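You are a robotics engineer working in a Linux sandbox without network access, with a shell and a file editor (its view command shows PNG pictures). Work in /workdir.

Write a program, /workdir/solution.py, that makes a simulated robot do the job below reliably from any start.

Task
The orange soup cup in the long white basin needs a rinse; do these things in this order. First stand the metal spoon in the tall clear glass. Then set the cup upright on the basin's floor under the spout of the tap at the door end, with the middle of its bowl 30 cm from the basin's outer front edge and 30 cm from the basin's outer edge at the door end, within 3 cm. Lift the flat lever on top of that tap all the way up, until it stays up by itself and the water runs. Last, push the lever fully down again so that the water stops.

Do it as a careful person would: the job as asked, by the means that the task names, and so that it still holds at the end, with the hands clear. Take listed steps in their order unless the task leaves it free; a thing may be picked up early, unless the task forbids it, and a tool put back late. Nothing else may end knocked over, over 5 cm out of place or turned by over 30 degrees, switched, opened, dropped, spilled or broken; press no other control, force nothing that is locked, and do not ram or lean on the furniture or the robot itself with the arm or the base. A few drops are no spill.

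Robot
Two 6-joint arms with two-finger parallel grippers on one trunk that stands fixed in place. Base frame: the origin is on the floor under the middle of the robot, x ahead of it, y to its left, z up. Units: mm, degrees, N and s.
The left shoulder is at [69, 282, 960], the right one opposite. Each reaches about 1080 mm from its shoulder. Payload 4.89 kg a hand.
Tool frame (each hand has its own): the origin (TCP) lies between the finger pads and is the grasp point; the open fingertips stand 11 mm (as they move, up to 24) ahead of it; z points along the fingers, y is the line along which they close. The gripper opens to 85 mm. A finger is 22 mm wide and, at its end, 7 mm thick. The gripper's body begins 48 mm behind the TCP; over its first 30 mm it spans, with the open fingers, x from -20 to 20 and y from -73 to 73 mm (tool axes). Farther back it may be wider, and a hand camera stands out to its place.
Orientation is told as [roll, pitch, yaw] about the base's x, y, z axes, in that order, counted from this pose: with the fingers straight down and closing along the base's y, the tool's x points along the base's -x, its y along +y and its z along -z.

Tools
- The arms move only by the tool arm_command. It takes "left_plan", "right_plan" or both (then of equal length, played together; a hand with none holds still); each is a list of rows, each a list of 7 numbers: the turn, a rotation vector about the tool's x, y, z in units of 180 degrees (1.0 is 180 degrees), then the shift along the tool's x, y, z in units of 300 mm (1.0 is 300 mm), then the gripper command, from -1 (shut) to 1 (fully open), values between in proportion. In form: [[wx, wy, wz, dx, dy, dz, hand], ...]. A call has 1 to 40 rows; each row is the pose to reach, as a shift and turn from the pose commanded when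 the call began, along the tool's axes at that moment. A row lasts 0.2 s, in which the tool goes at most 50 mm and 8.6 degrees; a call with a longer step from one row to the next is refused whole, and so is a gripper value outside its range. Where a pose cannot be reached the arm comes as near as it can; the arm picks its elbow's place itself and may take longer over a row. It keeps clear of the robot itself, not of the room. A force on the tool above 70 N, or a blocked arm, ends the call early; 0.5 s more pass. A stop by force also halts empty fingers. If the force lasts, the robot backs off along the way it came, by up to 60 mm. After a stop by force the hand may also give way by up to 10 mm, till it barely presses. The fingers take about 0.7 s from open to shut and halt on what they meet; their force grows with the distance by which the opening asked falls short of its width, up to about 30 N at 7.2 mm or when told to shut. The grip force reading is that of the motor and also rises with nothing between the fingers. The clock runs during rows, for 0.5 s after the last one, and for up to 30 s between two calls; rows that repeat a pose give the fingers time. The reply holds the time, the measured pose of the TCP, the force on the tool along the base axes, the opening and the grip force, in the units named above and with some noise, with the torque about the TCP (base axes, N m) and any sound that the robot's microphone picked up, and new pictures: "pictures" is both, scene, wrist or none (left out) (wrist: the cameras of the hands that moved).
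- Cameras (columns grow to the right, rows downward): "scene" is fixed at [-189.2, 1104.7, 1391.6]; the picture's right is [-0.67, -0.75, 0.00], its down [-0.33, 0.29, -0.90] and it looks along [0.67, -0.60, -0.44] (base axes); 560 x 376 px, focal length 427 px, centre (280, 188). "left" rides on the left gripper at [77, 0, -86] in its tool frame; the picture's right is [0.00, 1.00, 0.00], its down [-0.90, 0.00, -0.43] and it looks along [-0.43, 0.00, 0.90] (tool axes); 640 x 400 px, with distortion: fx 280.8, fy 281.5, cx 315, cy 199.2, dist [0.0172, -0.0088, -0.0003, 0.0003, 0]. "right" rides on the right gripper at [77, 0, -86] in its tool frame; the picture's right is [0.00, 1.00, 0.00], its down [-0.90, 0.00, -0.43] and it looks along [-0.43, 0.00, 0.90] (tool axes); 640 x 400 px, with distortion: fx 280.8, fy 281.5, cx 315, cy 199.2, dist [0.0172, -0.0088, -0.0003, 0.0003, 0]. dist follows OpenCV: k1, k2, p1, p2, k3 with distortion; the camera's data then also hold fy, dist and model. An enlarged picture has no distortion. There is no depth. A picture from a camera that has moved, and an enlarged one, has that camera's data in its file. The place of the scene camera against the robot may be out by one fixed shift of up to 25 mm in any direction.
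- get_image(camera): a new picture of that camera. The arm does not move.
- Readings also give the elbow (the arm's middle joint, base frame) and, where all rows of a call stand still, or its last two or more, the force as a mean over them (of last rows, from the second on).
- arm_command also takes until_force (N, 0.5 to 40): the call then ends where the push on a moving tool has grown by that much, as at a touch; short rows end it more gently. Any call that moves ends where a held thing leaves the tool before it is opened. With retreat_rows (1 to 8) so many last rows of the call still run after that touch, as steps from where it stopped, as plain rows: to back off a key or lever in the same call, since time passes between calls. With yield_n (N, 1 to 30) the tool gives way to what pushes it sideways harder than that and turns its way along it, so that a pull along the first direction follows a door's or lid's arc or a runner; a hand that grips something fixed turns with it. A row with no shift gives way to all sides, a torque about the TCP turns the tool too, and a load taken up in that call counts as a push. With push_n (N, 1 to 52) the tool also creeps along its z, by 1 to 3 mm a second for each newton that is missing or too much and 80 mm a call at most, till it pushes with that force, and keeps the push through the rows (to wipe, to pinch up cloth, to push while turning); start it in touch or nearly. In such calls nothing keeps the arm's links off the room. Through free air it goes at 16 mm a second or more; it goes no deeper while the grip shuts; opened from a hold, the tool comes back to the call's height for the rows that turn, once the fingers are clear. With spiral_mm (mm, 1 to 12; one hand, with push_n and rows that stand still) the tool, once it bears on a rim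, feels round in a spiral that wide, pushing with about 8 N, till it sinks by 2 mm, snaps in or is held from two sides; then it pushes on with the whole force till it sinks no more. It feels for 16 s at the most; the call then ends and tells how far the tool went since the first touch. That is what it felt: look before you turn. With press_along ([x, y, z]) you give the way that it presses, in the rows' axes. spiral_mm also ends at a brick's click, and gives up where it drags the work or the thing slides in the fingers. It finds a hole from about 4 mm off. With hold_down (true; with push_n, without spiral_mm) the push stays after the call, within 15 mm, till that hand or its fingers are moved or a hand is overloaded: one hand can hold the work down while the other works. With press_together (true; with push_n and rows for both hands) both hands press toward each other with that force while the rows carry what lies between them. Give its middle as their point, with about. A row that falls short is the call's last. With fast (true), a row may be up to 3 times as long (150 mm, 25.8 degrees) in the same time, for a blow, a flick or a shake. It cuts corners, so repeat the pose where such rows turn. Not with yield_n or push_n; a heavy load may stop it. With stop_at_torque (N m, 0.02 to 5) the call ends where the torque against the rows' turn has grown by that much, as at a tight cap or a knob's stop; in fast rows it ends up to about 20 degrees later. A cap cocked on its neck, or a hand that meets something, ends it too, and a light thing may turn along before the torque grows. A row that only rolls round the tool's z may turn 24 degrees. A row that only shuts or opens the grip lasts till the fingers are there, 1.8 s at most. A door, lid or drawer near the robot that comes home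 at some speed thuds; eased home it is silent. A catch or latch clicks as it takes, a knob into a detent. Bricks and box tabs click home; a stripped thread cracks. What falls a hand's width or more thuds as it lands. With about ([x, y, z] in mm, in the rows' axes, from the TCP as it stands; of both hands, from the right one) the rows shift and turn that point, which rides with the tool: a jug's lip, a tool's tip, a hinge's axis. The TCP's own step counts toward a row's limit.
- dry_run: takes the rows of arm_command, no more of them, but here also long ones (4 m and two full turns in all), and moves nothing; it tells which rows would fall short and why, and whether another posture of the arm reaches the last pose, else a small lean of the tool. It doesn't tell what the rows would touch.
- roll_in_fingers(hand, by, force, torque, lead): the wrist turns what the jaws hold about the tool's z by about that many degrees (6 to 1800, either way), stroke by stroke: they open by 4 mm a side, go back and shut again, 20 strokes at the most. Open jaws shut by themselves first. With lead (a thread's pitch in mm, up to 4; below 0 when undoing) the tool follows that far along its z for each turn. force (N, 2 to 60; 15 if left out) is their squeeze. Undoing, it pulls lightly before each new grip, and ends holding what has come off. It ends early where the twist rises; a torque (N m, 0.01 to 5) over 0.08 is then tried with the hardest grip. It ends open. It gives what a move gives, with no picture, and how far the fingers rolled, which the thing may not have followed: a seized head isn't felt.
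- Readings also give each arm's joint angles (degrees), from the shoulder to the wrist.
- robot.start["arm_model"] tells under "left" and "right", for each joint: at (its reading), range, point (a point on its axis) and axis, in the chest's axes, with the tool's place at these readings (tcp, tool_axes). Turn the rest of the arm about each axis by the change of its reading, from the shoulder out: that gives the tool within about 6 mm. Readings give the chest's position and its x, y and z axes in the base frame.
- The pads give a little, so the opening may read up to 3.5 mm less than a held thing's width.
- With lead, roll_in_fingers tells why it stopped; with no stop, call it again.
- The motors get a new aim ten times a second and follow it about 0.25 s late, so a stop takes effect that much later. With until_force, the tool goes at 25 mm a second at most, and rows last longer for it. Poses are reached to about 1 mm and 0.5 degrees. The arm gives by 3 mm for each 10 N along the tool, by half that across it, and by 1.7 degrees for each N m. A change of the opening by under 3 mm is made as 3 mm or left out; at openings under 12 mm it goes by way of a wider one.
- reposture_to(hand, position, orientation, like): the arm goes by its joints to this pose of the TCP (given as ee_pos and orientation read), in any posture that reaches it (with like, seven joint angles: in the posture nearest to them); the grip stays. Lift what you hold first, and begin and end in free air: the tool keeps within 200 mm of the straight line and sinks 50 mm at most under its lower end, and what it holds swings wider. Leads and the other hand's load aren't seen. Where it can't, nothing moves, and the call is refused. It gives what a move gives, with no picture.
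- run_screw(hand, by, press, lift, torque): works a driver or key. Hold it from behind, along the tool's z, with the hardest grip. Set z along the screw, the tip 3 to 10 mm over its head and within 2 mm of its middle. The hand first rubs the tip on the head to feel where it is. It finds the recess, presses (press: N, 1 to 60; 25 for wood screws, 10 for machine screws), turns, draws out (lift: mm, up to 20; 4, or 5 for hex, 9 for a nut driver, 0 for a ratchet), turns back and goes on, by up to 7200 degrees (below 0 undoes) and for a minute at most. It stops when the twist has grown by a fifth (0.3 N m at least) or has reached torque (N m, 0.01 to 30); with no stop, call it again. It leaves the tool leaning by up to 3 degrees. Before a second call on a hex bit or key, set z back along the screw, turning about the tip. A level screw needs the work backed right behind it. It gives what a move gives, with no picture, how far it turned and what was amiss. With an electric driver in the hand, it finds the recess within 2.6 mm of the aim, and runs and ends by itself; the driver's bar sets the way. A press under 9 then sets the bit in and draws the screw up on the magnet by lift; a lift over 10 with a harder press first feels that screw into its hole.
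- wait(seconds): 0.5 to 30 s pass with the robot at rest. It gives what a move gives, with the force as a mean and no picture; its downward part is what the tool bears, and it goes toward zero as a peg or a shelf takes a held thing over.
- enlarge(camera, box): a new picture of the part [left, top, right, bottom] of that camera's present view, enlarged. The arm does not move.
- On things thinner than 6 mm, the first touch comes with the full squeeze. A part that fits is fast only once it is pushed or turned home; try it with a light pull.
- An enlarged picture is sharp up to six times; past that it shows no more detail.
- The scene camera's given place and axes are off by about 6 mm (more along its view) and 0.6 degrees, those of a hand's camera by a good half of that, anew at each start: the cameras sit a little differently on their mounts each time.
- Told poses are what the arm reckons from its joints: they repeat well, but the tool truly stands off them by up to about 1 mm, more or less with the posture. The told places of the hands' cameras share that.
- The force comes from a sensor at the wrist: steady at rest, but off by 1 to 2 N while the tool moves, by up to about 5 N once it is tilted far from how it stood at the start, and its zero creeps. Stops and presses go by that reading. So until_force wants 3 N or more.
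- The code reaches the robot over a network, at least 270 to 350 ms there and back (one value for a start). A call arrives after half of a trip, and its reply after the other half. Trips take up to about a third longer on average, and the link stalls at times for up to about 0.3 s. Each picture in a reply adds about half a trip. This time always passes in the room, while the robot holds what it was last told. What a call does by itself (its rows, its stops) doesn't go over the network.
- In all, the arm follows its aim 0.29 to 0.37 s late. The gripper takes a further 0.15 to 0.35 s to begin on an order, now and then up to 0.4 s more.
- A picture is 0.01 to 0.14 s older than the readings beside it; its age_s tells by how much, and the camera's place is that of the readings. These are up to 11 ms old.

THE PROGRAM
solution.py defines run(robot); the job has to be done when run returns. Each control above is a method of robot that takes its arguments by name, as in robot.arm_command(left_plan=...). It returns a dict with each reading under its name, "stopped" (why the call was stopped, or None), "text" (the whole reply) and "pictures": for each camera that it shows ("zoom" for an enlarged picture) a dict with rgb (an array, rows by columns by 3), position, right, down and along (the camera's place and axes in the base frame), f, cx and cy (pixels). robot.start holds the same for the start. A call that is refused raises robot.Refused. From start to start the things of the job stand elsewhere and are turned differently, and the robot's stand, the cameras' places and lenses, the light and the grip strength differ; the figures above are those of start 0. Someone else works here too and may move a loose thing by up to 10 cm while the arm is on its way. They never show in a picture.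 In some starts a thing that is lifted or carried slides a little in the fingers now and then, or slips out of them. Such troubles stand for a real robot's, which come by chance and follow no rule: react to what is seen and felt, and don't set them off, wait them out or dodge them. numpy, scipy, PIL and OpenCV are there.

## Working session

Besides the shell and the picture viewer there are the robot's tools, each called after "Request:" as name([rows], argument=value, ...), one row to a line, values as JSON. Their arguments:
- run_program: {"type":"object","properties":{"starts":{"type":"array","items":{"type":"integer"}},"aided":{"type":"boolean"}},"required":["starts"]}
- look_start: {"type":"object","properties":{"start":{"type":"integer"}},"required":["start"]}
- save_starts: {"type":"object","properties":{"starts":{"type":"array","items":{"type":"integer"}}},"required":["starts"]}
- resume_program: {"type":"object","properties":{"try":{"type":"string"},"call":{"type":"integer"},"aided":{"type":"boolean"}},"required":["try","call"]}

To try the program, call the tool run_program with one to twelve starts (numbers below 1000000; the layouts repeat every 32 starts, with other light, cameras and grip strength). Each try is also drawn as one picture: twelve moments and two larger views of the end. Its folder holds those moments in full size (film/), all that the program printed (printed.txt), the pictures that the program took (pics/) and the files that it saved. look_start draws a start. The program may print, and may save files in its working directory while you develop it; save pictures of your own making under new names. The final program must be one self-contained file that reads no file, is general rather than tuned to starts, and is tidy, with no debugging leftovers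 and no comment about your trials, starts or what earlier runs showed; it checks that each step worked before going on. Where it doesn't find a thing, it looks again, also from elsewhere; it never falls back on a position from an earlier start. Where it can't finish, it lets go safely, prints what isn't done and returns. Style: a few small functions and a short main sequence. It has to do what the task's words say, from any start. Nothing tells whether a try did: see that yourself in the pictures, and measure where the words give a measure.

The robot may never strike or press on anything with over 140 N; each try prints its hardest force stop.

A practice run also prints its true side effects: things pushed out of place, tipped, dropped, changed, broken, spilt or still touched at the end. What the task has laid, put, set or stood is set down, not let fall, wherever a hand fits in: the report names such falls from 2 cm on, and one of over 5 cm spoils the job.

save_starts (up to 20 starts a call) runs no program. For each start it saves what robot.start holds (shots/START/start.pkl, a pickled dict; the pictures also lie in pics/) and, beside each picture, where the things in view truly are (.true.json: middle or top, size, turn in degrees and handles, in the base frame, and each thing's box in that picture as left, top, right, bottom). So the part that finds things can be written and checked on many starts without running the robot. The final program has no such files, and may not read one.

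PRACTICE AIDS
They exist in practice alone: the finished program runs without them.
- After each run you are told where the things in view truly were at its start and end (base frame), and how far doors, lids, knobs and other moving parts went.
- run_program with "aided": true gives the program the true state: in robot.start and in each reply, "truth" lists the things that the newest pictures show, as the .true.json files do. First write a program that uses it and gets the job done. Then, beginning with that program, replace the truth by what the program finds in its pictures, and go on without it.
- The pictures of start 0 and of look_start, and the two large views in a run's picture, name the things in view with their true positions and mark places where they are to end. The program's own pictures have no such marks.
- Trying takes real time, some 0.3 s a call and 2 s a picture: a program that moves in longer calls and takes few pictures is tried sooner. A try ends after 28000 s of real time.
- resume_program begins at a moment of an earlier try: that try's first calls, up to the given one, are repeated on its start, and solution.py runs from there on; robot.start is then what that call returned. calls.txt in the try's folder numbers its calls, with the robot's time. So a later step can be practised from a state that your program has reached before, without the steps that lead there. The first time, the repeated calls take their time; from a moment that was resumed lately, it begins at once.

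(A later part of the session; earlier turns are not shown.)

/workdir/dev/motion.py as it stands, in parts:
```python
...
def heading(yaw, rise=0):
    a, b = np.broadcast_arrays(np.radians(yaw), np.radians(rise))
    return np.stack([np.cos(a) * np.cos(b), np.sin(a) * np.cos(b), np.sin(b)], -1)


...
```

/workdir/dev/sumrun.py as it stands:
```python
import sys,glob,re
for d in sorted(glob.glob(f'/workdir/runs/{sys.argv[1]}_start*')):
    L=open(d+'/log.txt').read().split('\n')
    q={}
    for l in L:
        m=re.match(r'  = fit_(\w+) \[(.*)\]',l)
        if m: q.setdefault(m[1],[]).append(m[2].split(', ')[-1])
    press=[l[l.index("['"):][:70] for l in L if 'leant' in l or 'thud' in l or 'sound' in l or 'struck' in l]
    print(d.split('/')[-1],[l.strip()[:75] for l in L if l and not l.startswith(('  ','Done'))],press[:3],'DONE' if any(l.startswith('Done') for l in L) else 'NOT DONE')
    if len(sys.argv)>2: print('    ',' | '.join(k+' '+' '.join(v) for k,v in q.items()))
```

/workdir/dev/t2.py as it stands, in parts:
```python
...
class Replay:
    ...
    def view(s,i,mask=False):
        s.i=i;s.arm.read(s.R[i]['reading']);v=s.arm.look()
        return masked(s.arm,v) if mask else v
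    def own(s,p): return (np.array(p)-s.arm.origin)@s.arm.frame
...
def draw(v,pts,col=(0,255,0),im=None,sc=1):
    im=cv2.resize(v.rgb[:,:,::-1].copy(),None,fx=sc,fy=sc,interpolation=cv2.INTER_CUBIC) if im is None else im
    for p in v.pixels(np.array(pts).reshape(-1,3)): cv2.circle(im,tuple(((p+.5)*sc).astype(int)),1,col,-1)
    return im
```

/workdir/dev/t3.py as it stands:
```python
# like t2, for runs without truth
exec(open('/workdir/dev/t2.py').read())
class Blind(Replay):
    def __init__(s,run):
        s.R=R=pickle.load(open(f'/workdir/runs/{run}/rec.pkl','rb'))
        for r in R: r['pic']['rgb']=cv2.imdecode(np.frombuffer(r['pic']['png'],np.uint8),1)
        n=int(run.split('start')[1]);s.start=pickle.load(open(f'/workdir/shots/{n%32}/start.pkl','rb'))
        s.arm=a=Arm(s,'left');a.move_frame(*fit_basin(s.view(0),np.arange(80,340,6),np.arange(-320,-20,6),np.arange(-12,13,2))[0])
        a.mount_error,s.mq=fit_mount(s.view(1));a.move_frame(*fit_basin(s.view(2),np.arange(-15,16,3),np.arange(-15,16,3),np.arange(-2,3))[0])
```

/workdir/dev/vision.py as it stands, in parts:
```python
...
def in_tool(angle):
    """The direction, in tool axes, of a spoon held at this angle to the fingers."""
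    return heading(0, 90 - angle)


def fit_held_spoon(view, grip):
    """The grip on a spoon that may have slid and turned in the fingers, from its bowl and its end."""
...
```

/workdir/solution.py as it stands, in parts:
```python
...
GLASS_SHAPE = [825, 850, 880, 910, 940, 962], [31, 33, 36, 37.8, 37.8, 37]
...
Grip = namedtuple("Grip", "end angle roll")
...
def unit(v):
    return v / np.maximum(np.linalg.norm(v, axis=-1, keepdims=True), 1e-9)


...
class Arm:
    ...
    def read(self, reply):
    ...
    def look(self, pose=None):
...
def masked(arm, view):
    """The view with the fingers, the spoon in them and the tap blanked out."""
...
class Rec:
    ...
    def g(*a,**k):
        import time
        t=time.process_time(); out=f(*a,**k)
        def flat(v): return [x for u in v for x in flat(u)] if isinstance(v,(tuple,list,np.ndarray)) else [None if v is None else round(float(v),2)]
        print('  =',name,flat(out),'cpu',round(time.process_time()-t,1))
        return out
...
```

Request:
run_program(starts=[1013,1032,1035,1045,1064,1077])

```text
start 1013: the program ran to its end; ended at 178 s after 91 calls; force stops 0; side effects: none; picture: runs/022_start1013/film.png
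truly, at the start (base frame, mm): spoon middle [538.0, 1.0, 755.0], turned 71.0 degrees; tall glass middle [700.0, 52.0, 873.0], turned 68.0 degrees; soup cup middle [539.0, 9.0, 736.0], turned -108.0 degrees; trough basin top [460.0, 450.0, 697.0], turned -180.0 degrees; right basin tap lever middle [672.0, 128.0, 976.0], turned to -0.0 degrees (shut 0.0, open 28.0); wet wipes pack middle [673.0, 365.0, 1263.0], turned -90.0 degrees; mild shampoo pump middle [688.0, 364.0, 1019.0], slid to -0.0 (shut 0.0, open 14.0); toothbrush cup middle [672.0, -88.0, 1287.0], turned -172.0 degrees; cream tin middle [672.0, 45.0, 1237.0], turned 180.0 degrees; cream tin lid middle [672.0, 45.0, 1249.0], turned 180.0 degrees; right basin tap temperature knob middle [690.0, 135.0, 951.0], turned to -22.0 degrees (shut -50.0, open 50.0); hand soap pump middle [687.0, 497.0, 974.0], slid to -0.0 (shut 0.0, open 14.0); door handle middle [574.0, -359.0, 1061.0], turned to -0.0 degrees (shut 0.0, open 35.0); mild shampoo bottle middle [692.0, 362.0, 885.0], turned -88.0 degrees
truly, at the end (base frame, mm): spoon middle [700.0, 57.0, 873.0], turned 40.0 degrees; tall glass middle [700.0, 52.0, 873.0], turned 68.0 degrees; soup cup middle [527.0, 124.0, 734.0], turned -100.0 degrees; trough basin top [460.0, 450.0, 697.0], turned -180.0 degrees; right basin tap lever middle [672.0, 128.0, 976.0], turned to -0.0 degrees (shut 0.0, open 28.0); right basin tap temperature knob middle [690.0, 135.0, 951.0], turned to -21.6 degrees (shut -50.0, open 50.0); cream tin middle [672.0, 45.0, 1237.0], turned 180.0 degrees; cream tin lid middle [672.0, 45.0, 1249.0], turned 180.0 degrees; door handle middle [574.0, -359.0, 1061.0], turned to -0.0 degrees (shut 0.0, open 35.0); mild shampoo pump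 middle [688.0, 364.0, 1019.0], slid to -0.0 (shut 0.0, open 14.0); toothbrush cup middle [672.0, -88.0, 1287.0], turned -172.0 degrees; mild shampoo bottle middle [692.0, 362.0, 885.0], turned -88.0 degrees; wet wipes pack middle [673.0, 365.0, 1263.0], turned -90.0 degrees; hand soap pump middle [687.0, 497.0, 974.0], slid to -0.0 (shut 0.0, open 14.0); bathroom door middle [594.0, -619.0, 1007.0], turned to 85.6 degrees (shut 0.0, open 88.0)
truly, parts that move: right basin tap lever turns from 0 (shut) to 28 (open) degrees: -0 at the start, -0 to 28 on the way, -0 at the end; mild shampoo pump slides from 0 (shut) to 14 (open) mm: -0 at the start, -0 to -0 on the way, -0 at the end; right basin tap temperature knob turns from -50 (shut) to 50 (open) degrees: -22 at the start, -22 to -21.6 on the way, -21.6 at the end; hand soap pump slides from 0 (shut) to 14 (open) mm: -0 at the start, -0 to -0 on the way, -0 at the end; door handle turns from 0 (shut) to 35 (open) degrees: -0 at the start, -0 to -0 on the way, -0 at the end; bathroom door turns from 0 (shut) to 88 (open) degrees: 85.6 at the start, 85.6 to 85.6 on the way, 85.6 at the end; vanity upper right drawer slides from 0 (shut) to 370 (open) mm: 0 at the start, 0 to 0 on the way, 0 at the end

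start 1032: the program ran to its end; ended at 205 s after 98 calls; force stops 0; side effects: none; picture: runs/022_start1032/film.png
truly, at the start (base frame, mm): spoon middle [488.0, 1.0, 755.0], turned 71.0 degrees; tall glass middle [635.0, 69.0, 873.0], turned 179.0 degrees; soup cup middle [489.0, 9.0, 736.0], turned -108.0 degrees; trough basin top [410.0, 450.0, 697.0], turned 180.0 degrees; right basin tap lever middle [622.0, 128.0, 976.0], turned to -0.0 degrees (shut 0.0, open 28.0); wet wipes pack middle [623.0, 365.0, 1263.0], turned -90.0 degrees; toothbrush cup middle [622.0, -88.0, 1287.0], turned -172.0 degrees; cream tin lid middle [622.0, 45.0, 1249.0], turned 180.0 degrees; cream tin middle [622.0, 45.0, 1237.0], turned 180.0 degrees; toothbrush middle [634.0, -87.0, 1331.0], turned 50.0 degrees; toothbrush middle [644.0, -76.0, 1330.0], turned 9.0 degrees; door handle middle [524.0, -359.0, 1061.0], turned to -0.0 degrees (shut 0.0, open 35.0); mild shampoo pump middle [638.0, 364.0, 1019.0], slid to -0.0 (shut 0.0, open 14.0); right basin tap temperature knob middle [640.0, 135.0, 951.0], turned to -22.0 degrees (shut -50.0, open 50.0)
truly, at the end (base frame, mm): spoon middle [647.0, 77.0, 872.0], turned -130.0 degrees; tall glass middle [635.0, 69.0, 873.0], turned 179.0 degrees; soup cup middle [477.0, 114.0, 734.0], turned -104.0 degrees; trough basin top [410.0, 450.0, 697.0], turned 180.0 degrees; right basin tap lever middle [621.0, 130.0, 976.0], turned to -0.0 degrees (shut 0.0, open 28.0); right basin tap temperature knob middle [640.0, 135.0, 951.0], turned to -14.3 degrees (shut -50.0, open 50.0); cream tin middle [622.0, 45.0, 1237.0], turned 180.0 degrees; cream tin lid middle [622.0, 45.0, 1249.0], turned 180.0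 degrees; door handle middle [524.0, -359.0, 1061.0], turned to -0.0 degrees (shut 0.0, open 35.0); mild shampoo pump middle [638.0, 364.0, 1019.0], slid to -0.0 (shut 0.0, open 14.0); toothbrush cup middle [622.0, -88.0, 1287.0], turned -172.0 degrees; toothbrush middle [634.0, -87.0, 1331.0], turned 50.0 degrees; toothbrush middle [644.0, -76.0, 1330.0], turned 9.0 degrees; mild shampoo bottle middle [642.0, 362.0, 885.0], turned -88.0 degrees; wet wipes pack middle [623.0, 365.0, 1263.0], turned -90.0 degrees; bathroom door middle [543.0, -619.0, 1007.0], turned to 85.6 degrees (shut 0.0, open 88.0)
truly, parts that move: right basin tap lever turns from 0 (shut) to 28 (open) degrees: -0 at the start, -0 to 28 on the way, -0 at the end; door handle turns from 0 (shut) to 35 (open) degrees: -0 at the start, -0 to -0 on the way, -0 at the end; mild shampoo pump slides from 0 (shut) to 14 (open) mm: -0 at the start, -0 to -0 on the way, -0 at the end; right basin tap temperature knob turns from -50 (shut) to 50 (open) degrees: -22 at the start, -22.1 to -14.3 on the way, -14.3 at the end; bathroom door turns from 0 (shut) to 88 (open) degrees: 85.6 at the start, 85.6 to 85.6 on the way, 85.6 at the end; hand soap pump slides from 0 (shut) to 14 (open) mm: -0 at the start, -0 to -0 on the way, -0 at the end

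start 1035: the program ran to its end; ended at 175 s after 81 calls; force stops 0; side effects: none; picture: runs/022_start1035/film.png
truly, at the start (base frame, mm): spoon middle [488.0, 1.0, 755.0], turned 71.0 degrees; tall glass middle [636.0, 50.0, 873.0], turned 150.0 degrees; soup cup middle [489.0, 9.0, 736.0], turned -108.0 degrees; trough basin top [410.0, 450.0, 697.0], turned 180.0 degrees; right basin tap lever middle [622.0, 128.0, 976.0], turned to -0.0 degrees (shut 0.0, open 28.0); wet wipes pack middle [623.0, 365.0, 1263.0], turned -90.0 degrees; mild shampoo pump middle [638.0, 364.0, 1019.0], slid to -0.0 (shut 0.0, open 14.0); toothbrush cup middle [622.0, -88.0, 1287.0], turned -172.0 degrees; hand soap pump middle [637.0, 497.0, 974.0], slid to -0.0 (shut 0.0, open 14.0); right basin tap temperature knob middle [640.0, 135.0, 951.0], turned to -22.0 degrees (shut -50.0, open 50.0); door handle middle [524.0, -359.0, 1061.0], turned to -0.0 degrees (shut 0.0, open 35.0); mild shampoo bottle middle [642.0, 362.0, 885.0], turned -88.0 degrees; hand soap bottle middle [642.0, 495.0, 862.0], turned -85.0 degrees; toilet roll middle [623.0, 747.0, 1282.0], turned -80.0 degrees
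truly, at the end (base frame, mm): spoon middle [632.0, 57.0, 870.0], turned 33.0 degrees; tall glass middle [642.0, 55.0, 873.0], turned 148.0 degrees; soup cup middle [478.0, 121.0, 734.0], turned -98.0 degrees; trough basin top [410.0, 450.0, 697.0], turned 180.0 degrees; right basin tap lever middle [622.0, 127.0, 976.0], turned to -0.0 degrees (shut 0.0, open 28.0); right basin tap temperature knob middle [640.0, 135.0, 951.0], turned to -22.2 degrees (shut -50.0, open 50.0); cream tin middle [622.0, 45.0, 1237.0], turned 180.0 degrees; cream tin lid middle [622.0, 45.0, 1249.0], turned 180.0 degrees; door handle middle [524.0, -359.0, 1061.0], turned to -0.0 degrees (shut 0.0, open 35.0); mild shampoo pump middle [638.0, 364.0, 1019.0], slid to -0.0 (shut 0.0, open 14.0); toothbrush cup middle [622.0, -88.0, 1287.0], turned -172.0 degrees; toothbrush middle [634.0, -87.0, 1331.0], turned 50.0 degrees; toothbrush middle [644.0, -76.0, 1330.0], turned 9.0 degrees; mild shampoo bottle middle [642.0, 362.0, 885.0], turned -88.0 degrees; wet wipes pack middle [623.0, 365.0, 1263.0], turned -90.0 degrees; bathroom door middle [543.0, -619.0, 1007.0], turned to 85.6 degrees (shut 0.0, open 88.0)
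truly, parts that move: right basin tap lever turns from 0 (shut) to 28 (open) degrees: -0 at the start, -0 to 28 on the way, -0 at the end; mild shampoo pump slides from 0 (shut) to 14 (open) mm: -0 at the start, -0 to -0 on the way, -0 at the end; hand soap pump slides from 0 (shut) to 14 (open) mm: -0 at the start, -0 to -0 on the way, -0 at the end; right basin tap temperature knob turns from -50 (shut) to 50 (open) degrees: -22 at the start, -22.2 to -22 on the way, -22.2 at the end; door handle turns from 0 (shut) to 35 (open) degrees: -0 at the start, -0 to -0 on the way, -0 at the end; bathroom door turns from 0 (shut) to 88 (open) degrees: 85.6 at the start, 85.6 to 85.6 on the way, 85.6 at the end; vanity upper right drawer slides from 0 (shut) to 370 (open) mm: 0 at the start, 0 to 0 on the way, 0 at the end

start 1045: the program ran to its end; ended at 163 s after 81 calls; force stops 0; side effects: none; picture: runs/022_start1045/film.png
truly, at the start (base frame, mm): spoon middle [538.0, 1.0, 755.0], turned 71.0 degrees; tall glass middle [700.0, 52.0, 873.0], turned 68.0 degrees; soup cup middle [539.0, 9.0, 736.0], turned -108.0 degrees; trough basin top [460.0, 450.0, 697.0], turned -180.0 degrees; right basin tap lever middle [672.0, 128.0, 976.0], turned to -0.0 degrees (shut 0.0, open 28.0); wet wipes pack middle [673.0, 365.0, 1263.0], turned -90.0 degrees; toothbrush cup middle [672.0, -88.0, 1287.0], turned -172.0 degrees; cream tin middle [672.0, 45.0, 1237.0], turned 180.0 degrees; cream tin lid middle [672.0, 45.0, 1249.0], turned 180.0 degrees; door handle middle [574.0, -359.0, 1061.0], turned to -0.0 degrees (shut 0.0, open 35.0); mild shampoo pump middle [688.0, 364.0, 1019.0], slid to -0.0 (shut 0.0, open 14.0); hand soap pump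 middle [687.0, 497.0, 974.0], slid to -0.0 (shut 0.0, open 14.0); right basin tap temperature knob middle [690.0, 135.0, 951.0], turned to -22.0 degrees (shut -50.0, open 50.0); mild shampoo bottle middle [692.0, 362.0, 885.0], turned -88.0 degrees
truly, at the end (base frame, mm): spoon middle [707.0, 56.0, 873.0], turned 30.0 degrees; tall glass middle [700.0, 52.0, 873.0], turned 68.0 degrees; soup cup middle [524.0, 117.0, 734.0], turned -104.0 degrees; trough basin top [460.0, 450.0, 697.0], turned -180.0 degrees; right basin tap lever middle [672.0, 128.0, 976.0], turned to -0.0 degrees (shut 0.0, open 28.0); right basin tap temperature knob middle [690.0, 135.0, 951.0], turned to -22.1 degrees (shut -50.0, open 50.0); cream tin middle [672.0, 45.0, 1237.0], turned 180.0 degrees; cream tin lid middle [672.0, 45.0, 1249.0], turned 180.0 degrees; door handle middle [574.0, -359.0, 1061.0], turned to -0.0 degrees (shut 0.0, open 35.0); mild shampoo pump middle [688.0, 364.0, 1019.0], slid to -0.0 (shut 0.0, open 14.0); toothbrush cup middle [672.0, -88.0, 1287.0], turned -172.0 degrees; mild shampoo bottle middle [692.0, 362.0, 885.0], turned -88.0 degrees; toothbrush middle [684.0, -86.0, 1331.0], turned 50.0 degrees; toothbrush middle [694.0, -75.0, 1330.0], turned 9.0 degrees; wet wipes pack middle [673.0, 365.0, 1263.0], turned -90.0 degrees; hand soap pump middle [687.0, 497.0, 974.0], slid to -0.0 (shut 0.0, open 14.0)
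truly, parts that move: right basin tap lever turns from 0 (shut) to 28 (open) degrees: -0 at the start, -0 to 28 on the way, -0 at the end; door handle turns from 0 (shut) to 35 (open) degrees: -0 at the start, -0 to -0 on the way, -0 at the end; mild shampoo pump slides from 0 (shut) to 14 (open) mm: -0 at the start, -0 to -0 on the way, -0 at the end; hand soap pump slides from 0 (shut) to 14 (open) mm: -0 at the start, -0 to -0 on the way, -0 at the end; right basin tap temperature knob turns from -50 (shut) to 50 (open) degrees: -22 at the start, -22.1 to -21.8 on the way, -22.1 at the end; bathroom door turns from 0 (shut) to 88 (open) degrees: 85.6 at the start, 85.6 to 85.6 on the way, 85.6 at the end; vanity upper right drawer slides from 0 (shut) to 370 (open) mm: 0 at the start, 0 to 0 on the way, 0 at the end

start 1064: the program ran to its end; ended at 191 s after 92 calls; force stops 0; side effects: none; picture: runs/022_start1064/film.png
truly, at the start (base frame, mm): spoon middle [488.0, 1.0, 755.0], turned 71.0 degrees; tall glass middle [635.0, 69.0, 873.0], turned 179.0 degrees; soup cup middle [489.0, 9.0, 736.0], turned -108.0 degrees; trough basin top [410.0, 450.0, 697.0], turned 180.0 degrees; right basin tap lever middle [622.0, 128.0, 976.0], turned to -0.0 degrees (shut 0.0, open 28.0); wet wipes pack middle [623.0, 365.0, 1263.0], turned -90.0 degrees; mild shampoo pump middle [638.0, 364.0, 1019.0], slid to -0.0 (shut 0.0, open 14.0); cream tin middle [622.0, 45.0, 1237.0], turned 180.0 degrees; toothbrush cup middle [622.0, -88.0, 1287.0], turned -172.0 degrees; cream tin lid middle [622.0, 45.0, 1249.0], turned 180.0 degrees; toothbrush middle [634.0, -87.0, 1331.0], turned 50.0 degrees; right basin tap temperature knob middle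 [640.0, 135.0, 951.0], turned to -22.0 degrees (shut -50.0, open 50.0); hand soap pump middle [637.0, 497.0, 974.0], slid to -0.0 (shut 0.0, open 14.0); mild shampoo bottle middle [642.0, 362.0, 885.0], turned -88.0 degrees; door handle middle [524.0, -359.0, 1061.0], turned to -0.0 degrees (shut 0.0, open 35.0); hand soap bottle middle [642.0, 495.0, 862.0], turned -85.0 degrees
truly, at the end (base frame, mm): spoon middle [649.0, 76.0, 872.0], turned -130.0 degrees; tall glass middle [635.0, 69.0, 873.0], turned 179.0 degrees; soup cup middle [480.0, 116.0, 735.0], turned -102.0 degrees; trough basin top [410.0, 450.0, 697.0], turned 180.0 degrees; right basin tap lever middle [621.0, 130.0, 976.0], turned to -0.0 degrees (shut 0.0, open 28.0); right basin tap temperature knob middle [640.0, 135.0, 951.0], turned to -14.5 degrees (shut -50.0, open 50.0); cream tin middle [622.0, 45.0, 1237.0], turned 180.0 degrees; cream tin lid middle [622.0, 45.0, 1249.0], turned 180.0 degrees; door handle middle [524.0, -359.0, 1061.0], turned to -0.0 degrees (shut 0.0, open 35.0); mild shampoo pump middle [638.0, 364.0, 1019.0], slid to -0.0 (shut 0.0, open 14.0); toothbrush cup middle [622.0, -88.0, 1287.0], turned -172.0 degrees; mild shampoo bottle middle [642.0, 362.0, 885.0], turned -88.0 degrees; wet wipes pack middle [623.0, 365.0, 1263.0], turned -90.0 degrees; bathroom door middle [543.0, -619.0, 1007.0], turned to 85.6 degrees (shut 0.0, open 88.0); hand soap pump middle [637.0, 497.0, 974.0], slid to -0.0 (shut 0.0, open 14.0)
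truly, parts that move: right basin tap lever turns from 0 (shut) to 28 (open) degrees: -0 at the start, -0 to 28 on the way, -0 at the end; mild shampoo pump slides from 0 (shut) to 14 (open) mm: -0 at the start, -0 to -0 on the way, -0 at the end; right basin tap temperature knob turns from -50 (shut) to 50 (open) degrees: -22 at the start, -22.5 to -14.5 on the way, -14.5 at the end; hand soap pump slides from 0 (shut) to 14 (open) mm: -0 at the start, -0 to -0 on the way, -0 at the end; door handle turns from 0 (shut) to 35 (open) degrees: -0 at the start, -0 to -0 on the way, -0 at the end; bathroom door turns from 0 (shut) to 88 (open) degrees: 85.6 at the start, 85.6 to 85.6 on the way, 85.6 at the end

start 1077: the program ran to its end; ended at 251 s after 123 calls; force stops 0; side effects: none; picture: runs/022_start1077/film.png
truly, at the start (base frame, mm): spoon middle [538.0, 1.0, 755.0], turned 71.0 degrees; tall glass middle [700.0, 52.0, 873.0], turned 68.0 degrees; soup cup middle [539.0, 9.0, 736.0], turned -108.0 degrees; trough basin top [460.0, 450.0, 697.0], turned -180.0 degrees; right basin tap lever middle [672.0, 128.0, 976.0], turned to -0.0 degrees (shut 0.0, open 28.0); wet wipes pack middle [673.0, 365.0, 1263.0], turned -90.0 degrees; toothbrush cup middle [672.0, -88.0, 1287.0], turned -172.0 degrees; door handle middle [574.0, -359.0, 1061.0], turned to -0.0 degrees (shut 0.0, open 35.0); toothbrush middle [684.0, -86.0, 1331.0], turned 50.0 degrees; toothbrush middle [694.0, -75.0, 1330.0], turned 9.0 degrees; cream tin middle [672.0, 45.0, 1237.0], turned 180.0 degrees; cream tin lid middle [672.0, 45.0, 1249.0], turned 180.0 degrees; mild shampoo pump middle [688.0, 364.0, 1019.0], slid to -0.0 (shut 0.0, open 14.0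); hand soap pump middle [687.0, 497.0, 974.0], slid to -0.0 (shut 0.0, open 14.0); right basin tap temperature knob middle [690.0, 135.0, 951.0], turned to -22.0 degrees (shut -50.0, open 50.0); mild shampoo bottle middle [692.0, 362.0, 885.0], turned -88.0 degrees
truly, at the end (base frame, mm): spoon middle [535.0, 2.0, 755.0], turned 69.0 degrees; tall glass middle [700.0, 52.0, 873.0], turned 68.0 degrees; soup cup middle [539.0, 9.0, 736.0], turned -108.0 degrees; trough basin top [460.0, 450.0, 697.0], turned -180.0 degrees; right basin tap lever middle [672.0, 128.0, 976.0], turned to -0.0 degrees (shut 0.0, open 28.0); right basin tap temperature knob middle [690.0, 135.0, 951.0], turned to -22.0 degrees (shut -50.0, open 50.0); door handle middle [574.0, -359.0, 1061.0], turned to -0.0 degrees (shut 0.0, open 35.0); toothbrush cup middle [672.0, -88.0, 1287.0], turned -172.0 degrees; toothbrush middle [684.0, -86.0, 1331.0], turned 50.0 degrees; toothbrush middle [694.0, -75.0, 1330.0], turned 9.0 degrees; vanity upper right drawer middle [401.0, 136.0, 490.0], slid to 0.0 (shut 0.0, open 370.0); cream tin middle [672.0, 45.0, 1237.0], turned 180.0 degrees; cream tin lid middle [672.0, 45.0, 1249.0], turned 180.0 degrees; bathroom door middle [594.0, -619.0, 1007.0], turned to 85.6 degrees (shut 0.0, open 88.0)
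truly, parts that move: right basin tap lever turns from 0 (shut) to 28 (open) degrees: -0 at the start, -0 to -0 on the way, -0 at the end; door handle turns from 0 (shut) to 35 (open) degrees: -0 at the start, -0 to -0 on the way, -0 at the end; mild shampoo pump slides from 0 (shut) to 14 (open) mm: -0 at the start, -0 to -0 on the way, -0 at the end; hand soap pump slides from 0 (shut) to 14 (open) mm: -0 at the start, -0 to -0 on the way, -0 at the end; right basin tap temperature knob turns from -50 (shut) to 50 (open) degrees: -22 at the start, -22 to -22 on the way, -22 at the end; bathroom door turns from 0 (shut) to 88 (open) degrees: 85.6 at the start, 85.6 to 85.6 on the way, 85.6 at the end; vanity upper right drawer slides from 0 (shut) to 370 (open) mm: 0 at the start, 0 to 0 on the way, 0 at the end
```

```bash
cd /workdir; python dev/sumrun.py 022 v | cut -c1-900; echo; sed -n 14,75p runs/022_start1077/log.txt | cut -c1-170
```

```text
022_start1013 ['stand_spoon: the glass is not where it was'] [] DONE
     basin 0.45 0.49 | mount 0.49 | glass 0.36 0.48 0.48 0.19 0.36 0.34 0.5 0.5 0.23 0.37 0.21 0.25 | cup 0.43 0.43 0.38 0.41 | spoon 0.37 0.5 | held_spoon 0.61 0.63 | standing_spoon 0.41 | lever 0.63 | stream 0.44 0.08
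022_start1032 ['place_cup: the cup is not where it was'] [] DONE
     basin 0.53 0.4 | mount 0.53 | glass 0.21 0.25 0.25 0.24 0.24 0.16 0.21 | cup 0.43 0.43 0.25 0.48 0.41 0.45 | spoon 0.38 0.53 | held_spoon 0.65 | standing_spoon 0.5 | lever 0.66 0.66 | stream 0.54 0.0
022_start1035 [] [] DONE
     basin 0.57 0.45 | mount 0.52 | glass 0.33 0.49 0.49 0.17 0.26 0.22 0.24 | cup 0.4 0.41 0.46 0.41 | spoon 0.41 0.55 | held_spoon 0.69 | standing_spoon 0.46 | lever 0.67 | stream 0.65 0.14
022_start1045 [] [] DONE
     basin 0.45 0.47 | mount 0.47 | glass 0.34 0.38 0.39 0.39 0.39 0.29 0.33 | cup 0.42 0.41 0.4 0.42 | spoon 0.32 0.53 | held_spoon 0.64 | standing_spoon 0.43 | lever 0.65 | stream 0.53 -0.02
022_start1064 [] [] DONE
     basin 0.49 0.41 | mount 0.51 | glass 0.2 0.23 0.23 0.19 0.21 0.13 0.16 | cup 0.44 0.44 0.46 0.45 | spoon 0.37 0.54 | held_spoon 0.7 | standing_spoon 0.49 | lever 0.67 0.69 | stream 0.5 0.04
022_start1077 ['stand_spoon: the glass is not where it was', 'stand_spoon: the glass is not where it was', 'stand_spoon: the glass is not where it was', 'stand_spoon: the glass is not where it was', 'stand_spoon: the glass is not where it was', 'stand_spoon: the glass is not where it was', 'stand_spoon: the glass is not where it was', 'stand_spoon: the glass is not where it was', 'stand_spoon: the glass is not where it was', 'Not done: stand the spoon in the glass, set the cup under the spout, lift t'] [] NOT DONE
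     basin 0.47 0.47 | mount 0.55 | glass 0.28 0.48 0.48 0.09 0.31 0.33 0.49 0.49 0.1 0.33 0.32 0.49 0.49 0.09 0.31 0.33 0.47 0.47 0.11 0.32 0.34 0.47 0.47 0.12 0.33 0.34 0.47 0.47 0.1 0.33 0.33 0.48 0.48 0.11 0.34 0.33 0.48 0.48 0.12 0.34 0.34 0.47 0.47 0.1 0.32 | cup 0.43 | spoon 0.46 0.67 | held_spoon 0.82 0.81 0.79 0.8 0.84 0.8 0.78 0.79 0.83

  # pic 4 
  = fit_glass [469.77, 223.59, 968.0, 0.28] cpu 0.1
  . arm 22.7 [500.8, 50.6, 1000.6] [0.2, 0.1, -0.2] F [-0.5, -0.5, 0.1] gap 85.3 elb 138.1 -67.9  
  # pic 5 
  = fit_cup [313.86, 198.12, 772.0, 0.43] cpu 0.1
  . arm 25.2 [431.0, 109.9, 999.6] [-0.4, -2.8, -0.2] F [0.5, 0.3, 0.0] gap 85.3 elb 49.0 -67.9  
  # pic 6 
  . arm 27.6 [429.6, -70.0, 999.1] [0.5, -3.0, -0.3] F [-0.2, 0.6, -0.7] gap 85.3 elb 148.0 -67.9  
  # pic 7 
  . arm 31.7 [522.2, 29.2, 999.6] [0.0, -0.1, -90.5] F [-0.4, -0.3, -0.2] gap 85.3 elb 161.8 -67.9  
  # pic 8 
  = fit_spoon [287.04, 113.52, 803.77, 0.26, 0.75, -0.6, 0.46] cpu 1.0
  . arm 35.3 [522.2, 29.2, 999.6] [0.0, -0.1, -90.4] F [-0.7, -0.3, -0.2] gap 30.4 elb 161.8 -67.9  
  . arm 37.3 [473.8, -42.9, 901.8] [0.1, 7.7, -109.3] F [-0.2, 0.6, -0.1] gap 30.4 elb 199.0 -67.9  
  # pic 9 
  . arm 39.5 [560.3, -72.4, 902.5] [0.0, 7.7, -109.2] F [0.2, 0.6, -0.8] gap 30.4 elb 254.0 -67.9  
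  # pic 10 
  . arm 41.6 [517.0, -56.5, 851.6] [-0.1, 8.1, -108.7] F [-0.3, 0.0, -0.8] gap 30.4 elb 244.0 -67.9  
  # pic 11 
  = fit_spoon [286.76, 112.09, 801.15, 0.25, 0.76, -0.59, 0.67] cpu 1.1
  . arm 44.5 [516.7, -60.3, 848.0] [0.3, 8.4, -108.7] F [0.1, 0.6, -0.2] gap 30.4 elb 245.9 -67.9  
  . arm 47.1 [519.1, -53.4, 809.4] [0.1, 8.8, -108.7] F [-0.1, -0.1, -0.8] gap 30.4 elb 261.0 -67.9  
  . arm 49.0 [519.1, -53.4, 809.3] [0.0, 8.8, -108.7] F [-0.1, -0.1, -0.8] gap 6.7 elb 261.0 -67.9  
  . arm 51.0 [519.2, -53.5, 898.8] [-0.3, 8.4, -108.8] F [0.5, 0.7, -1.3] gap 6.7 elb 228.9 -67.9  
  . arm 54.5 [513.4, -10.7, 982.8] [32.6, -16.3, -53.4] F [0.2, -0.4, -1.5] gap 6.7 elb 152.0 -67.9  
  . arm 57.8 [511.3, 30.5, 1060.2] [0.0, -65.0, 7.0] F [0.2, 0.1, -2.9] gap 6.7 elb 146.2 -67.9  
  # pic 12 
  = fit_held_spoon [-5.24, 0.0, 7.35, 43.84, 0.0, 0.82] cpu 0.1
  = fit_glass [471.59, 224.12, 968.0, 0.48] cpu 0.0
  = fit_glass [471.34, 224.2, 968.0, 0.48] cpu 0.1
  . arm 60.2 [544.0, 10.9, 1122.8] [0.7, -75.6, 14.1] F [-0.4, 0.5, -2.9] gap 6.7 elb 173.2 -67.9  
  . arm 65.0 [658.5, 26.5, 1037.5] [-0.7, -64.5, 31.1] F [0.1, 1.1, -1.7] gap 6.7 elb 239.8 -67.9  
  # pic 13 
  = fit_glass [473.32, 225.84, 968.0, 0.09] cpu 0.0
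  = fit_glass [492.7, 233.5, 968.0, 0.31] cpu 0.1
  . arm 70.7 [544.4, 10.8, 1122.9] [-0.5, -75.9, 15.7] F [-0.1, 0.9, -2.4] gap 6.7 elb 173.9 -67.9  
stand_spoon: the glass is not where it was
  . arm 72.6 [519.0, -119.9, 1024.8] [0.2, -48.0, 17.5] F [0.2, 0.5, -1.6] gap 6.7 elb 179.0 -67.9  
  # pic 14 
  . arm 75.7 [521.1, 24.6, 1025.2] [0.1, -47.7, -10.4] F [0.1, -1.0, -2.2] gap 6.7 elb 120.1 -67.9  
  # pic 15 
  = fit_glass [468.57, 223.06, 968.0, 0.33] cpu 0.1
  . arm 78.6 [509.8, 30.0, 1059.9] [-1.0, -65.1, 7.6] F [-0.3, 0.2, -2.5] gap 6.7 elb 145.9 -67.9  
  # pic 16 
  = fit_held_spoon [-5.23, 0.0, 7.37, 43.86, 0.0, 0.81] cpu 0.1
  = fit_glass [470.79, 223.82, 968.0, 0.49] cpu 0.0
  = fit_glass [472.57, 224.07, 968.0, 0.49] cpu 0.1
  . arm 80.9 [543.1, 10.0, 1122.7] [1.1, -75.9, 13.6] F [0.2, 0.9, -2.7] gap 6.7 elb 173.0 -67.9  
  . arm 85.8 [657.1, 27.5, 1036.8] [0.3, -64.5, 30.2] F [0.1, 0.7, -1.9] gap 6.7 elb 240.0 -67.9  
  # pic 17 
  = fit_glass [467.86, 224.89, 968.0, 0.1] cpu 0.0
  = fit_glass [489.56, 231.37, 968.0, 0.33] cpu 0.1
  . arm 91.4 [542.8, 9.9, 1123.2] [-1.1, -75.6, 15.8] F [0.4, 0.6, -2.5] gap 6.7 elb 172.0 -67.9  
stand_spoon: the glass is not where it was
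  . arm 93.3 [520.1, -120.0, 1025.0] [0.4, -48.1, 17.5] F [0.0, 0.2, -1.6] gap 6.7 elb 179.8 -67.9  
  # pic 18 
  . arm 96.4 [520.8, 24.6, 1025.2] [0.1, -48.2, -10.0] F [0.1, -1.0, -1.8] gap 6.7 elb 121.1 -67.9  
  # pic 19 
  = fit_glass [469.85, 223.25, 968.0, 0.32] cpu 0.1
  . arm 99.1 [510.9, 30.0, 1059.7] [-0.4, -65.0, 6.8] F [-0.3, 0.8, -2.1] gap 6.7 elb 146.0 -67.9  
  # pic 20 
  = fit_held_spoon [-5.23, 0.0, 7.37, 43.86, 0.0, 0.79] cpu 0.1
```

```bash
cd /workdir; sed -n 14,62p runs/022_start1035/log.txt | cut -c1-200
```

```text
  # pic 4 
  = fit_glass [455.93, 219.4, 968.0, 0.33] cpu 0.1
  . arm 23.6 [451.7, 49.9, 999.7] [-0.1, -0.1, 0.0] F [0.0, 0.6, 0.0] gap 85.2 elb 105.1 -67.9  
  # pic 5 
  = fit_cup [311.63, 198.41, 772.0, 0.4] cpu 0.1
  . arm 25.9 [380.8, 109.8, 1000.2] [0.1, -2.9, 0.4] F [0.2, 0.7, -0.5] gap 85.2 elb 14.8 -67.9  
  # pic 6 
  . arm 28.9 [381.3, -70.9, 999.8] [0.2, -2.8, 0.4] F [0.3, 0.4, -0.1] gap 85.2 elb 125.0 -67.9  
  # pic 7 
  . arm 33.0 [471.7, 29.7, 999.6] [0.2, -0.2, -89.8] F [-0.5, 0.8, -0.6] gap 85.2 elb 128.1 -67.9  
  # pic 8 
  = fit_spoon [285.71, 113.04, 800.75, 0.26, 0.76, -0.6, 0.41] cpu 1.0
  . arm 36.9 [471.6, 29.7, 999.7] [0.3, -0.2, -89.7] F [0.1, 0.5, -0.3] gap 30.4 elb 128.1 -67.9  
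  . arm 38.8 [424.4, -43.9, 900.0] [-0.4, 8.4, -109.2] F [1.2, 0.8, 0.5] gap 30.4 elb 177.0 -67.9  
  # pic 9 
  . arm 40.9 [509.4, -73.0, 899.2] [0.2, 8.1, -109.1] F [0.1, 0.8, 0.7] gap 30.4 elb 227.9 -67.9  
  # pic 10 
  . arm 42.9 [466.8, -57.9, 848.3] [0.4, 8.1, -108.5] F [0.3, 0.8, 0.9] gap 30.4 elb 220.0 -67.9  
  # pic 11 
  = fit_spoon [286.58, 115.17, 800.45, 0.26, 0.77, -0.59, 0.55] cpu 1.1
  . arm 46.1 [467.4, -56.9, 847.0] [-0.4, 9.4, -109.1] F [0.3, 1.1, 0.5] gap 30.4 elb 221.9 -67.9  
  . arm 48.9 [470.4, -50.4, 809.1] [-0.2, 8.9, -109.0] F [-0.3, 1.3, 0.3] gap 30.4 elb 237.1 -67.9  
  . arm 50.6 [470.3, -50.4, 809.1] [-0.2, 8.9, -108.5] F [-0.4, 1.5, 0.2] gap 6.8 elb 237.1 -67.9  
  . arm 52.8 [468.9, -50.1, 898.4] [0.2, 9.1, -108.9] F [0.3, 1.0, 0.6] gap 6.8 elb 200.8 -67.9  
  . arm 56.4 [457.6, -8.2, 982.5] [32.8, -16.4, -53.9] F [-0.5, 0.0, 0.5] gap 6.8 elb 124.0 -67.9  
  . arm 59.8 [447.6, 29.9, 1059.4] [-0.2, -64.9, 6.4] F [0.6, -0.7, 1.7] gap 6.8 elb 116.2 -67.9  
  # pic 12 
  = fit_held_spoon [-7.19, 0.0, 8.41, 52.06, 0.0, 0.69] cpu 0.1
  = fit_glass [457.02, 219.17, 968.0, 0.49] cpu 0.0
  = fit_glass [456.27, 219.0, 968.0, 0.49] cpu 0.1
  . arm 62.6 [480.7, 7.9, 1120.7] [-1.9, -84.1, 17.1] F [0.1, -1.0, 3.3] gap 6.8 elb 173.0 -67.9  
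  . arm 67.3 [593.2, 22.9, 1034.3] [0.3, -72.7, 30.5] F [0.2, -0.4, 4.4] gap 6.8 elb 225.0 -67.9  
  # pic 13 
  = fit_glass [459.67, 222.0, 968.0, 0.17] cpu 0.0
  = fit_glass [486.81, 230.14, 968.0, 0.26] cpu 0.1
  . arm 71.0 [631.9, 45.6, 969.4] [0.1, -52.2, 40.4] F [0.4, 1.1, 4.0] gap 6.8 elb 235.1 -67.9  
  # pic 14 
  = fit_glass [457.67, 223.77, 968.0, 0.22] cpu 0.0
  = fit_glass [485.01, 234.77, 968.0, 0.24] cpu 0.1
  . arm 73.5 [631.9, 45.7, 969.3] [0.1, -52.2, 40.4] F [0.2, 1.5, 4.1] gap 12.0 elb 235.1 -67.9  
  . arm 75.3 [626.4, 41.3, 1004.2] [-0.2, -63.9, 40.2] F [0.5, 0.4, 4.6] gap 12.0 elb 233.1 -67.9  
  . arm 77.9 [472.6, -120.4, 1023.8] [-0.1, -48.2, 18.5] F [1.0, 0.7, 2.1] gap 12.0 elb 160.0 -67.9  
  . arm 80.0 [472.8, -120.3, 1023.8] [-0.2, -48.1, 18.5] F [1.1, 0.6, 1.9] gap 85.2 elb 160.0 -67.9  
  # pic 15 
  . arm 83.0 [471.2, 25.0, 1025.9] [0.1, -48.0, -9.8] F [-0.1, -0.9, -0.3] gap 85.2 elb 93.8 -67.9  
  # pic 16 
  = fit_standing_spoon [-24.03, -5.06, 9.78, 17.36, 0.46] cpu 0.3
  . arm 86.6 [450.6, 50.2, 1000.7] [0.1, 0.2, 0.2] F [0.5, 0.6, 0.3] gap 85.2 elb 104.8 -67.9  
  # pic 17 
```

```bash
cd /workdir; cp dev/final_021.py solution.py; python - <<'E'
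exec(open('/workdir/dev/t3.py').read())
ims=[]
def outline(v,g,col,im):
    heights=np.linspace(830,962,23);radii=np.interp(heights,*GLASS_SHAPE)[:,None]
    foot=np.array([*g[:2],0]);sight=(v.place-foot)*[1,1,0];toward=np.minimum(radii/np.linalg.norm(sight),1)
    for side in(-1,1):
        outward=toward*unit(sight)+side*np.sqrt(1-toward**2)*np.cross(Z,unit(sight))
        im=draw(v,foot+heights[:,None]*Z+radii*outward,col,im)
    return im
for run,i,g,b in(('022_start1077',12,[470,222],None),('022_start1077',13,[470,222],[492.7,233.5]),('022_start1035',13,[456,220],[486.8,230]),('022_start1035',14,[456,220],[485,235])):
    r=Blind(run);v=r.view(i)
    r.arm.opening=0;r.arm.spoon=Grip(np.array([-5.2,0,7.35]),43.8,0) if '1077' in run else Grip(np.array([-7.19,0,8.41]),52.06,0)
    m=r.view(i,True) if False else masked(r.arm,r.arm.look())
    im=v.rgb[:,:,::-1].copy();hid=np.isnan(m.colour[...,0]);im[hid]=(im[hid]*0.75+np.array([60,0,0])).astype(np.uint8)
    im=outline(v,g,(0,255,0),im)
    if b: im=outline(v,b,(0,0,255),im)
    ims.append(im)
cv2.imwrite('/tmp/g.png',np.vstack([np.hstack(ims[:2]),np.hstack(ims[2:4])]))
E
```

```text
(no output)
```

View /tmp/g.png

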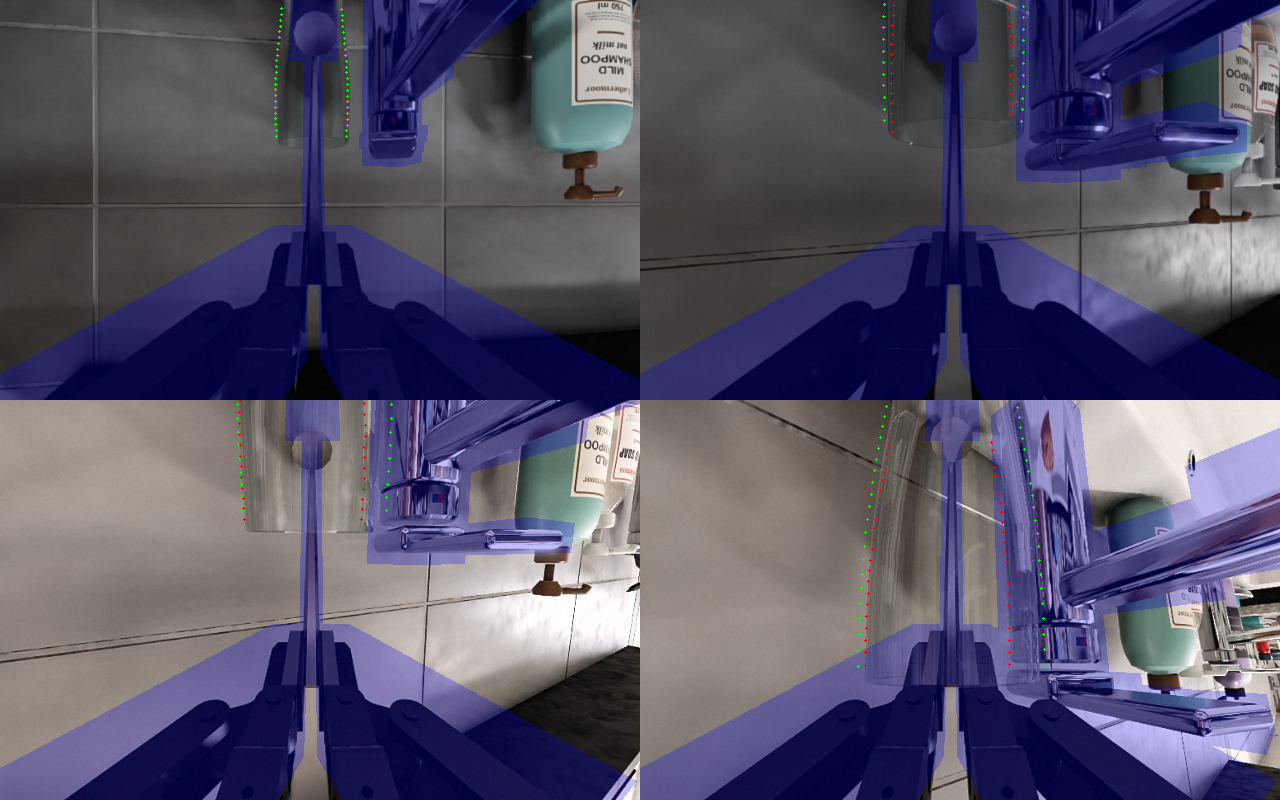

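```bash
cd /workdir; python - <<'E'
exec(open('/workdir/dev/t3.py').read())
r=Blind('022_start1035');ims=[]
g0=Grip(np.array([2.5,0,15.5])-12*in_tool(45),45,0)
def ring(v,g):
    a=heading(np.linspace(0,360,30))
    p=g.end+(142+15.5*a[:,:1])*in_tool(g.angle)+11.7*a[:,1:2]*Y
    return v.hand.point+np.vstack([p,g.end])@v.hand.axes.T
for i in(12,13,14):
    v=r.view(i);g,q=fit_held_spoon(v,g0);print(i,g,q)
    im=draw(v,ring(v,g0),(255,0,0),None,3);im=draw(v,ring(v,g),(0,255,0),im,3)
    ims.append(im[:1000,700:1150])
cv2.imwrite('/tmp/g.png',np.hstack(ims))
E
```

```text
12 Grip(end=array([-7.23,  0.  ,  8.35]), angle=np.float64(51.97209379847207), roll=0) 0.6854421437315817
13 Grip(end=array([-5.68,  0.  ,  5.15]), angle=np.float64(39.57163970506521), roll=0) 0.8074502621810884
14 Grip(end=array([-5.97,  0.  ,  6.02]), angle=np.float64(42.38183978802727), roll=0) 0.6493257577050077
```

View /tmp/g.png

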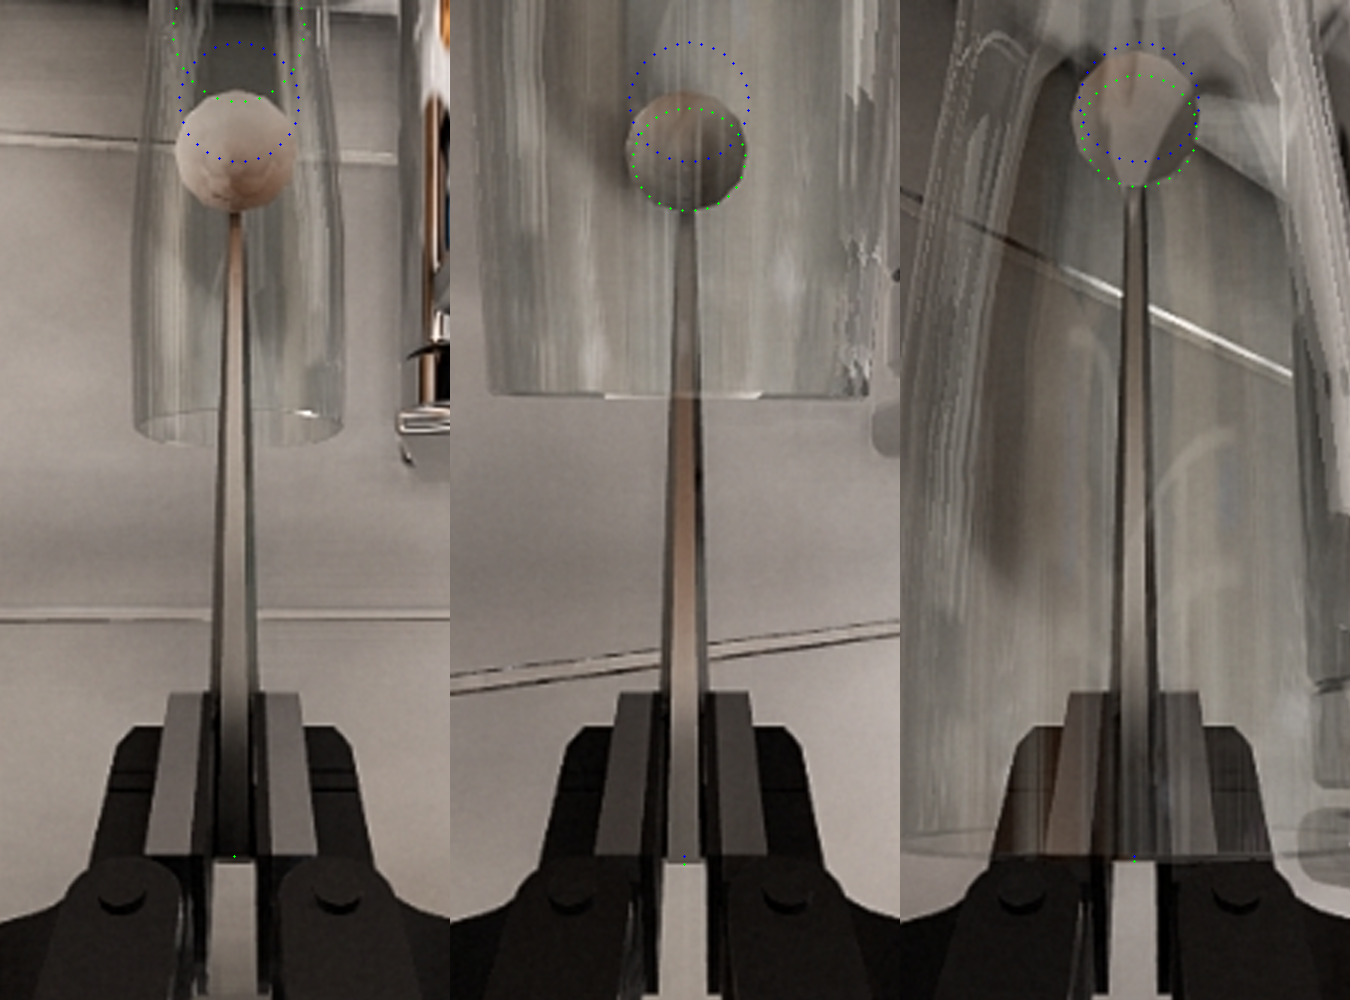

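```bash
cd /workdir; cat > /tmp/ds.py <<'E'
# collect every recorded view with the spoon in the fingers near the glass
exec(open('/workdir/dev/t3.py').read())
import glob,re
out=[]
for d in sorted(glob.glob('/workdir/runs/0*_start*/rec.pkl')):
    run=d.split('/')[-2]
    if int(run[:3])<13: continue
    L=open(d.replace('rec.pkl','log.txt')).read().split('\n')
    try: r=Blind(run)
    except Exception as e: print(run,'skip',repr(e)[:60]); continue
    if r.mq<0.3: print(run,'skip mount');continue
    pic=None;glass=None;n=0
    for k,l in enumerate(L):
        m=re.match(r'  # pic (\d+)',l)
        if m: pic=int(m[1]);continue
        m=re.match(r'  = fit_glass (\[.*\])',l)
        if m and glass is None: glass=np.array(eval(m[1])[:3])
        m=re.match(r'  = fit_held_spoon (\[.*\])',l)
        if m: grip=eval(m[1]);stage=0
        m=re.match(r'  = fit_glass (\[.*\])',l)
        if m and k+1<len(L) and L[k+1].startswith('  = fit_glass') and not L[k-1].startswith('  = fit_glass'):
            v=r.view(pic);t=r.R[pic]['truth'].get('spoon') if 'spoon' in r.R[pic]['seen'] else None
            out.append(dict(run=run,i=pic,stage=stage,glass=glass,grip=grip,gap=r.arm.gap,pic=r.R[pic]['pic'],place=v.place,axes=v.axes,hand=tuple(v.hand),
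                            true=None if t is None else (r.own(t['centre']),t['yaw'],t['tilt'])));stage+=1;n+=1
    print(run,n,end='; ')
for o in out: o['pic']={k:v for k,v in o['pic'].items() if k!='png'}
pickle.dump(out,open('/tmp/held.pkl','wb'));print(len(out))
E
python /tmp/ds.py
```

```text
015_start35 0; 015_start40 0; 015_start43 0; 015_start49 0; 015_start75 0; 016_start105 0; 016_start110 0; 016_start117 0; 016_start123 0; 016_start126 0; 016_start40 0; 016_start65 0; 016_start72 0; 016_start81 0; 016_start85 0; 016_start91 0; 016_start99 0; 017_start110 3; 017_start40 3; 017_start99 3; 018_start131 3; 018_start145 3; 018_start171 3; 018_start72 3; 019_start1 3; 019_start30 3; 019_start32 3; 019_start4 3; 019_start5 3; 019_start6 3; 020_start1000 4; 020_start1001 3; 020_start1002 3; 020_start1003 3; 020_start1004 3; 020_start1005 3; 020_start1006 3; 020_start1007 3; 020_start1008 3; 020_start1009 3; 020_start1010 3; 020_start1011 3; 022_start1013 5; 022_start1032 3; 022_start1035 3; 022_start1045 3; 022_start1064 3; 022_start1077 18; 111
```

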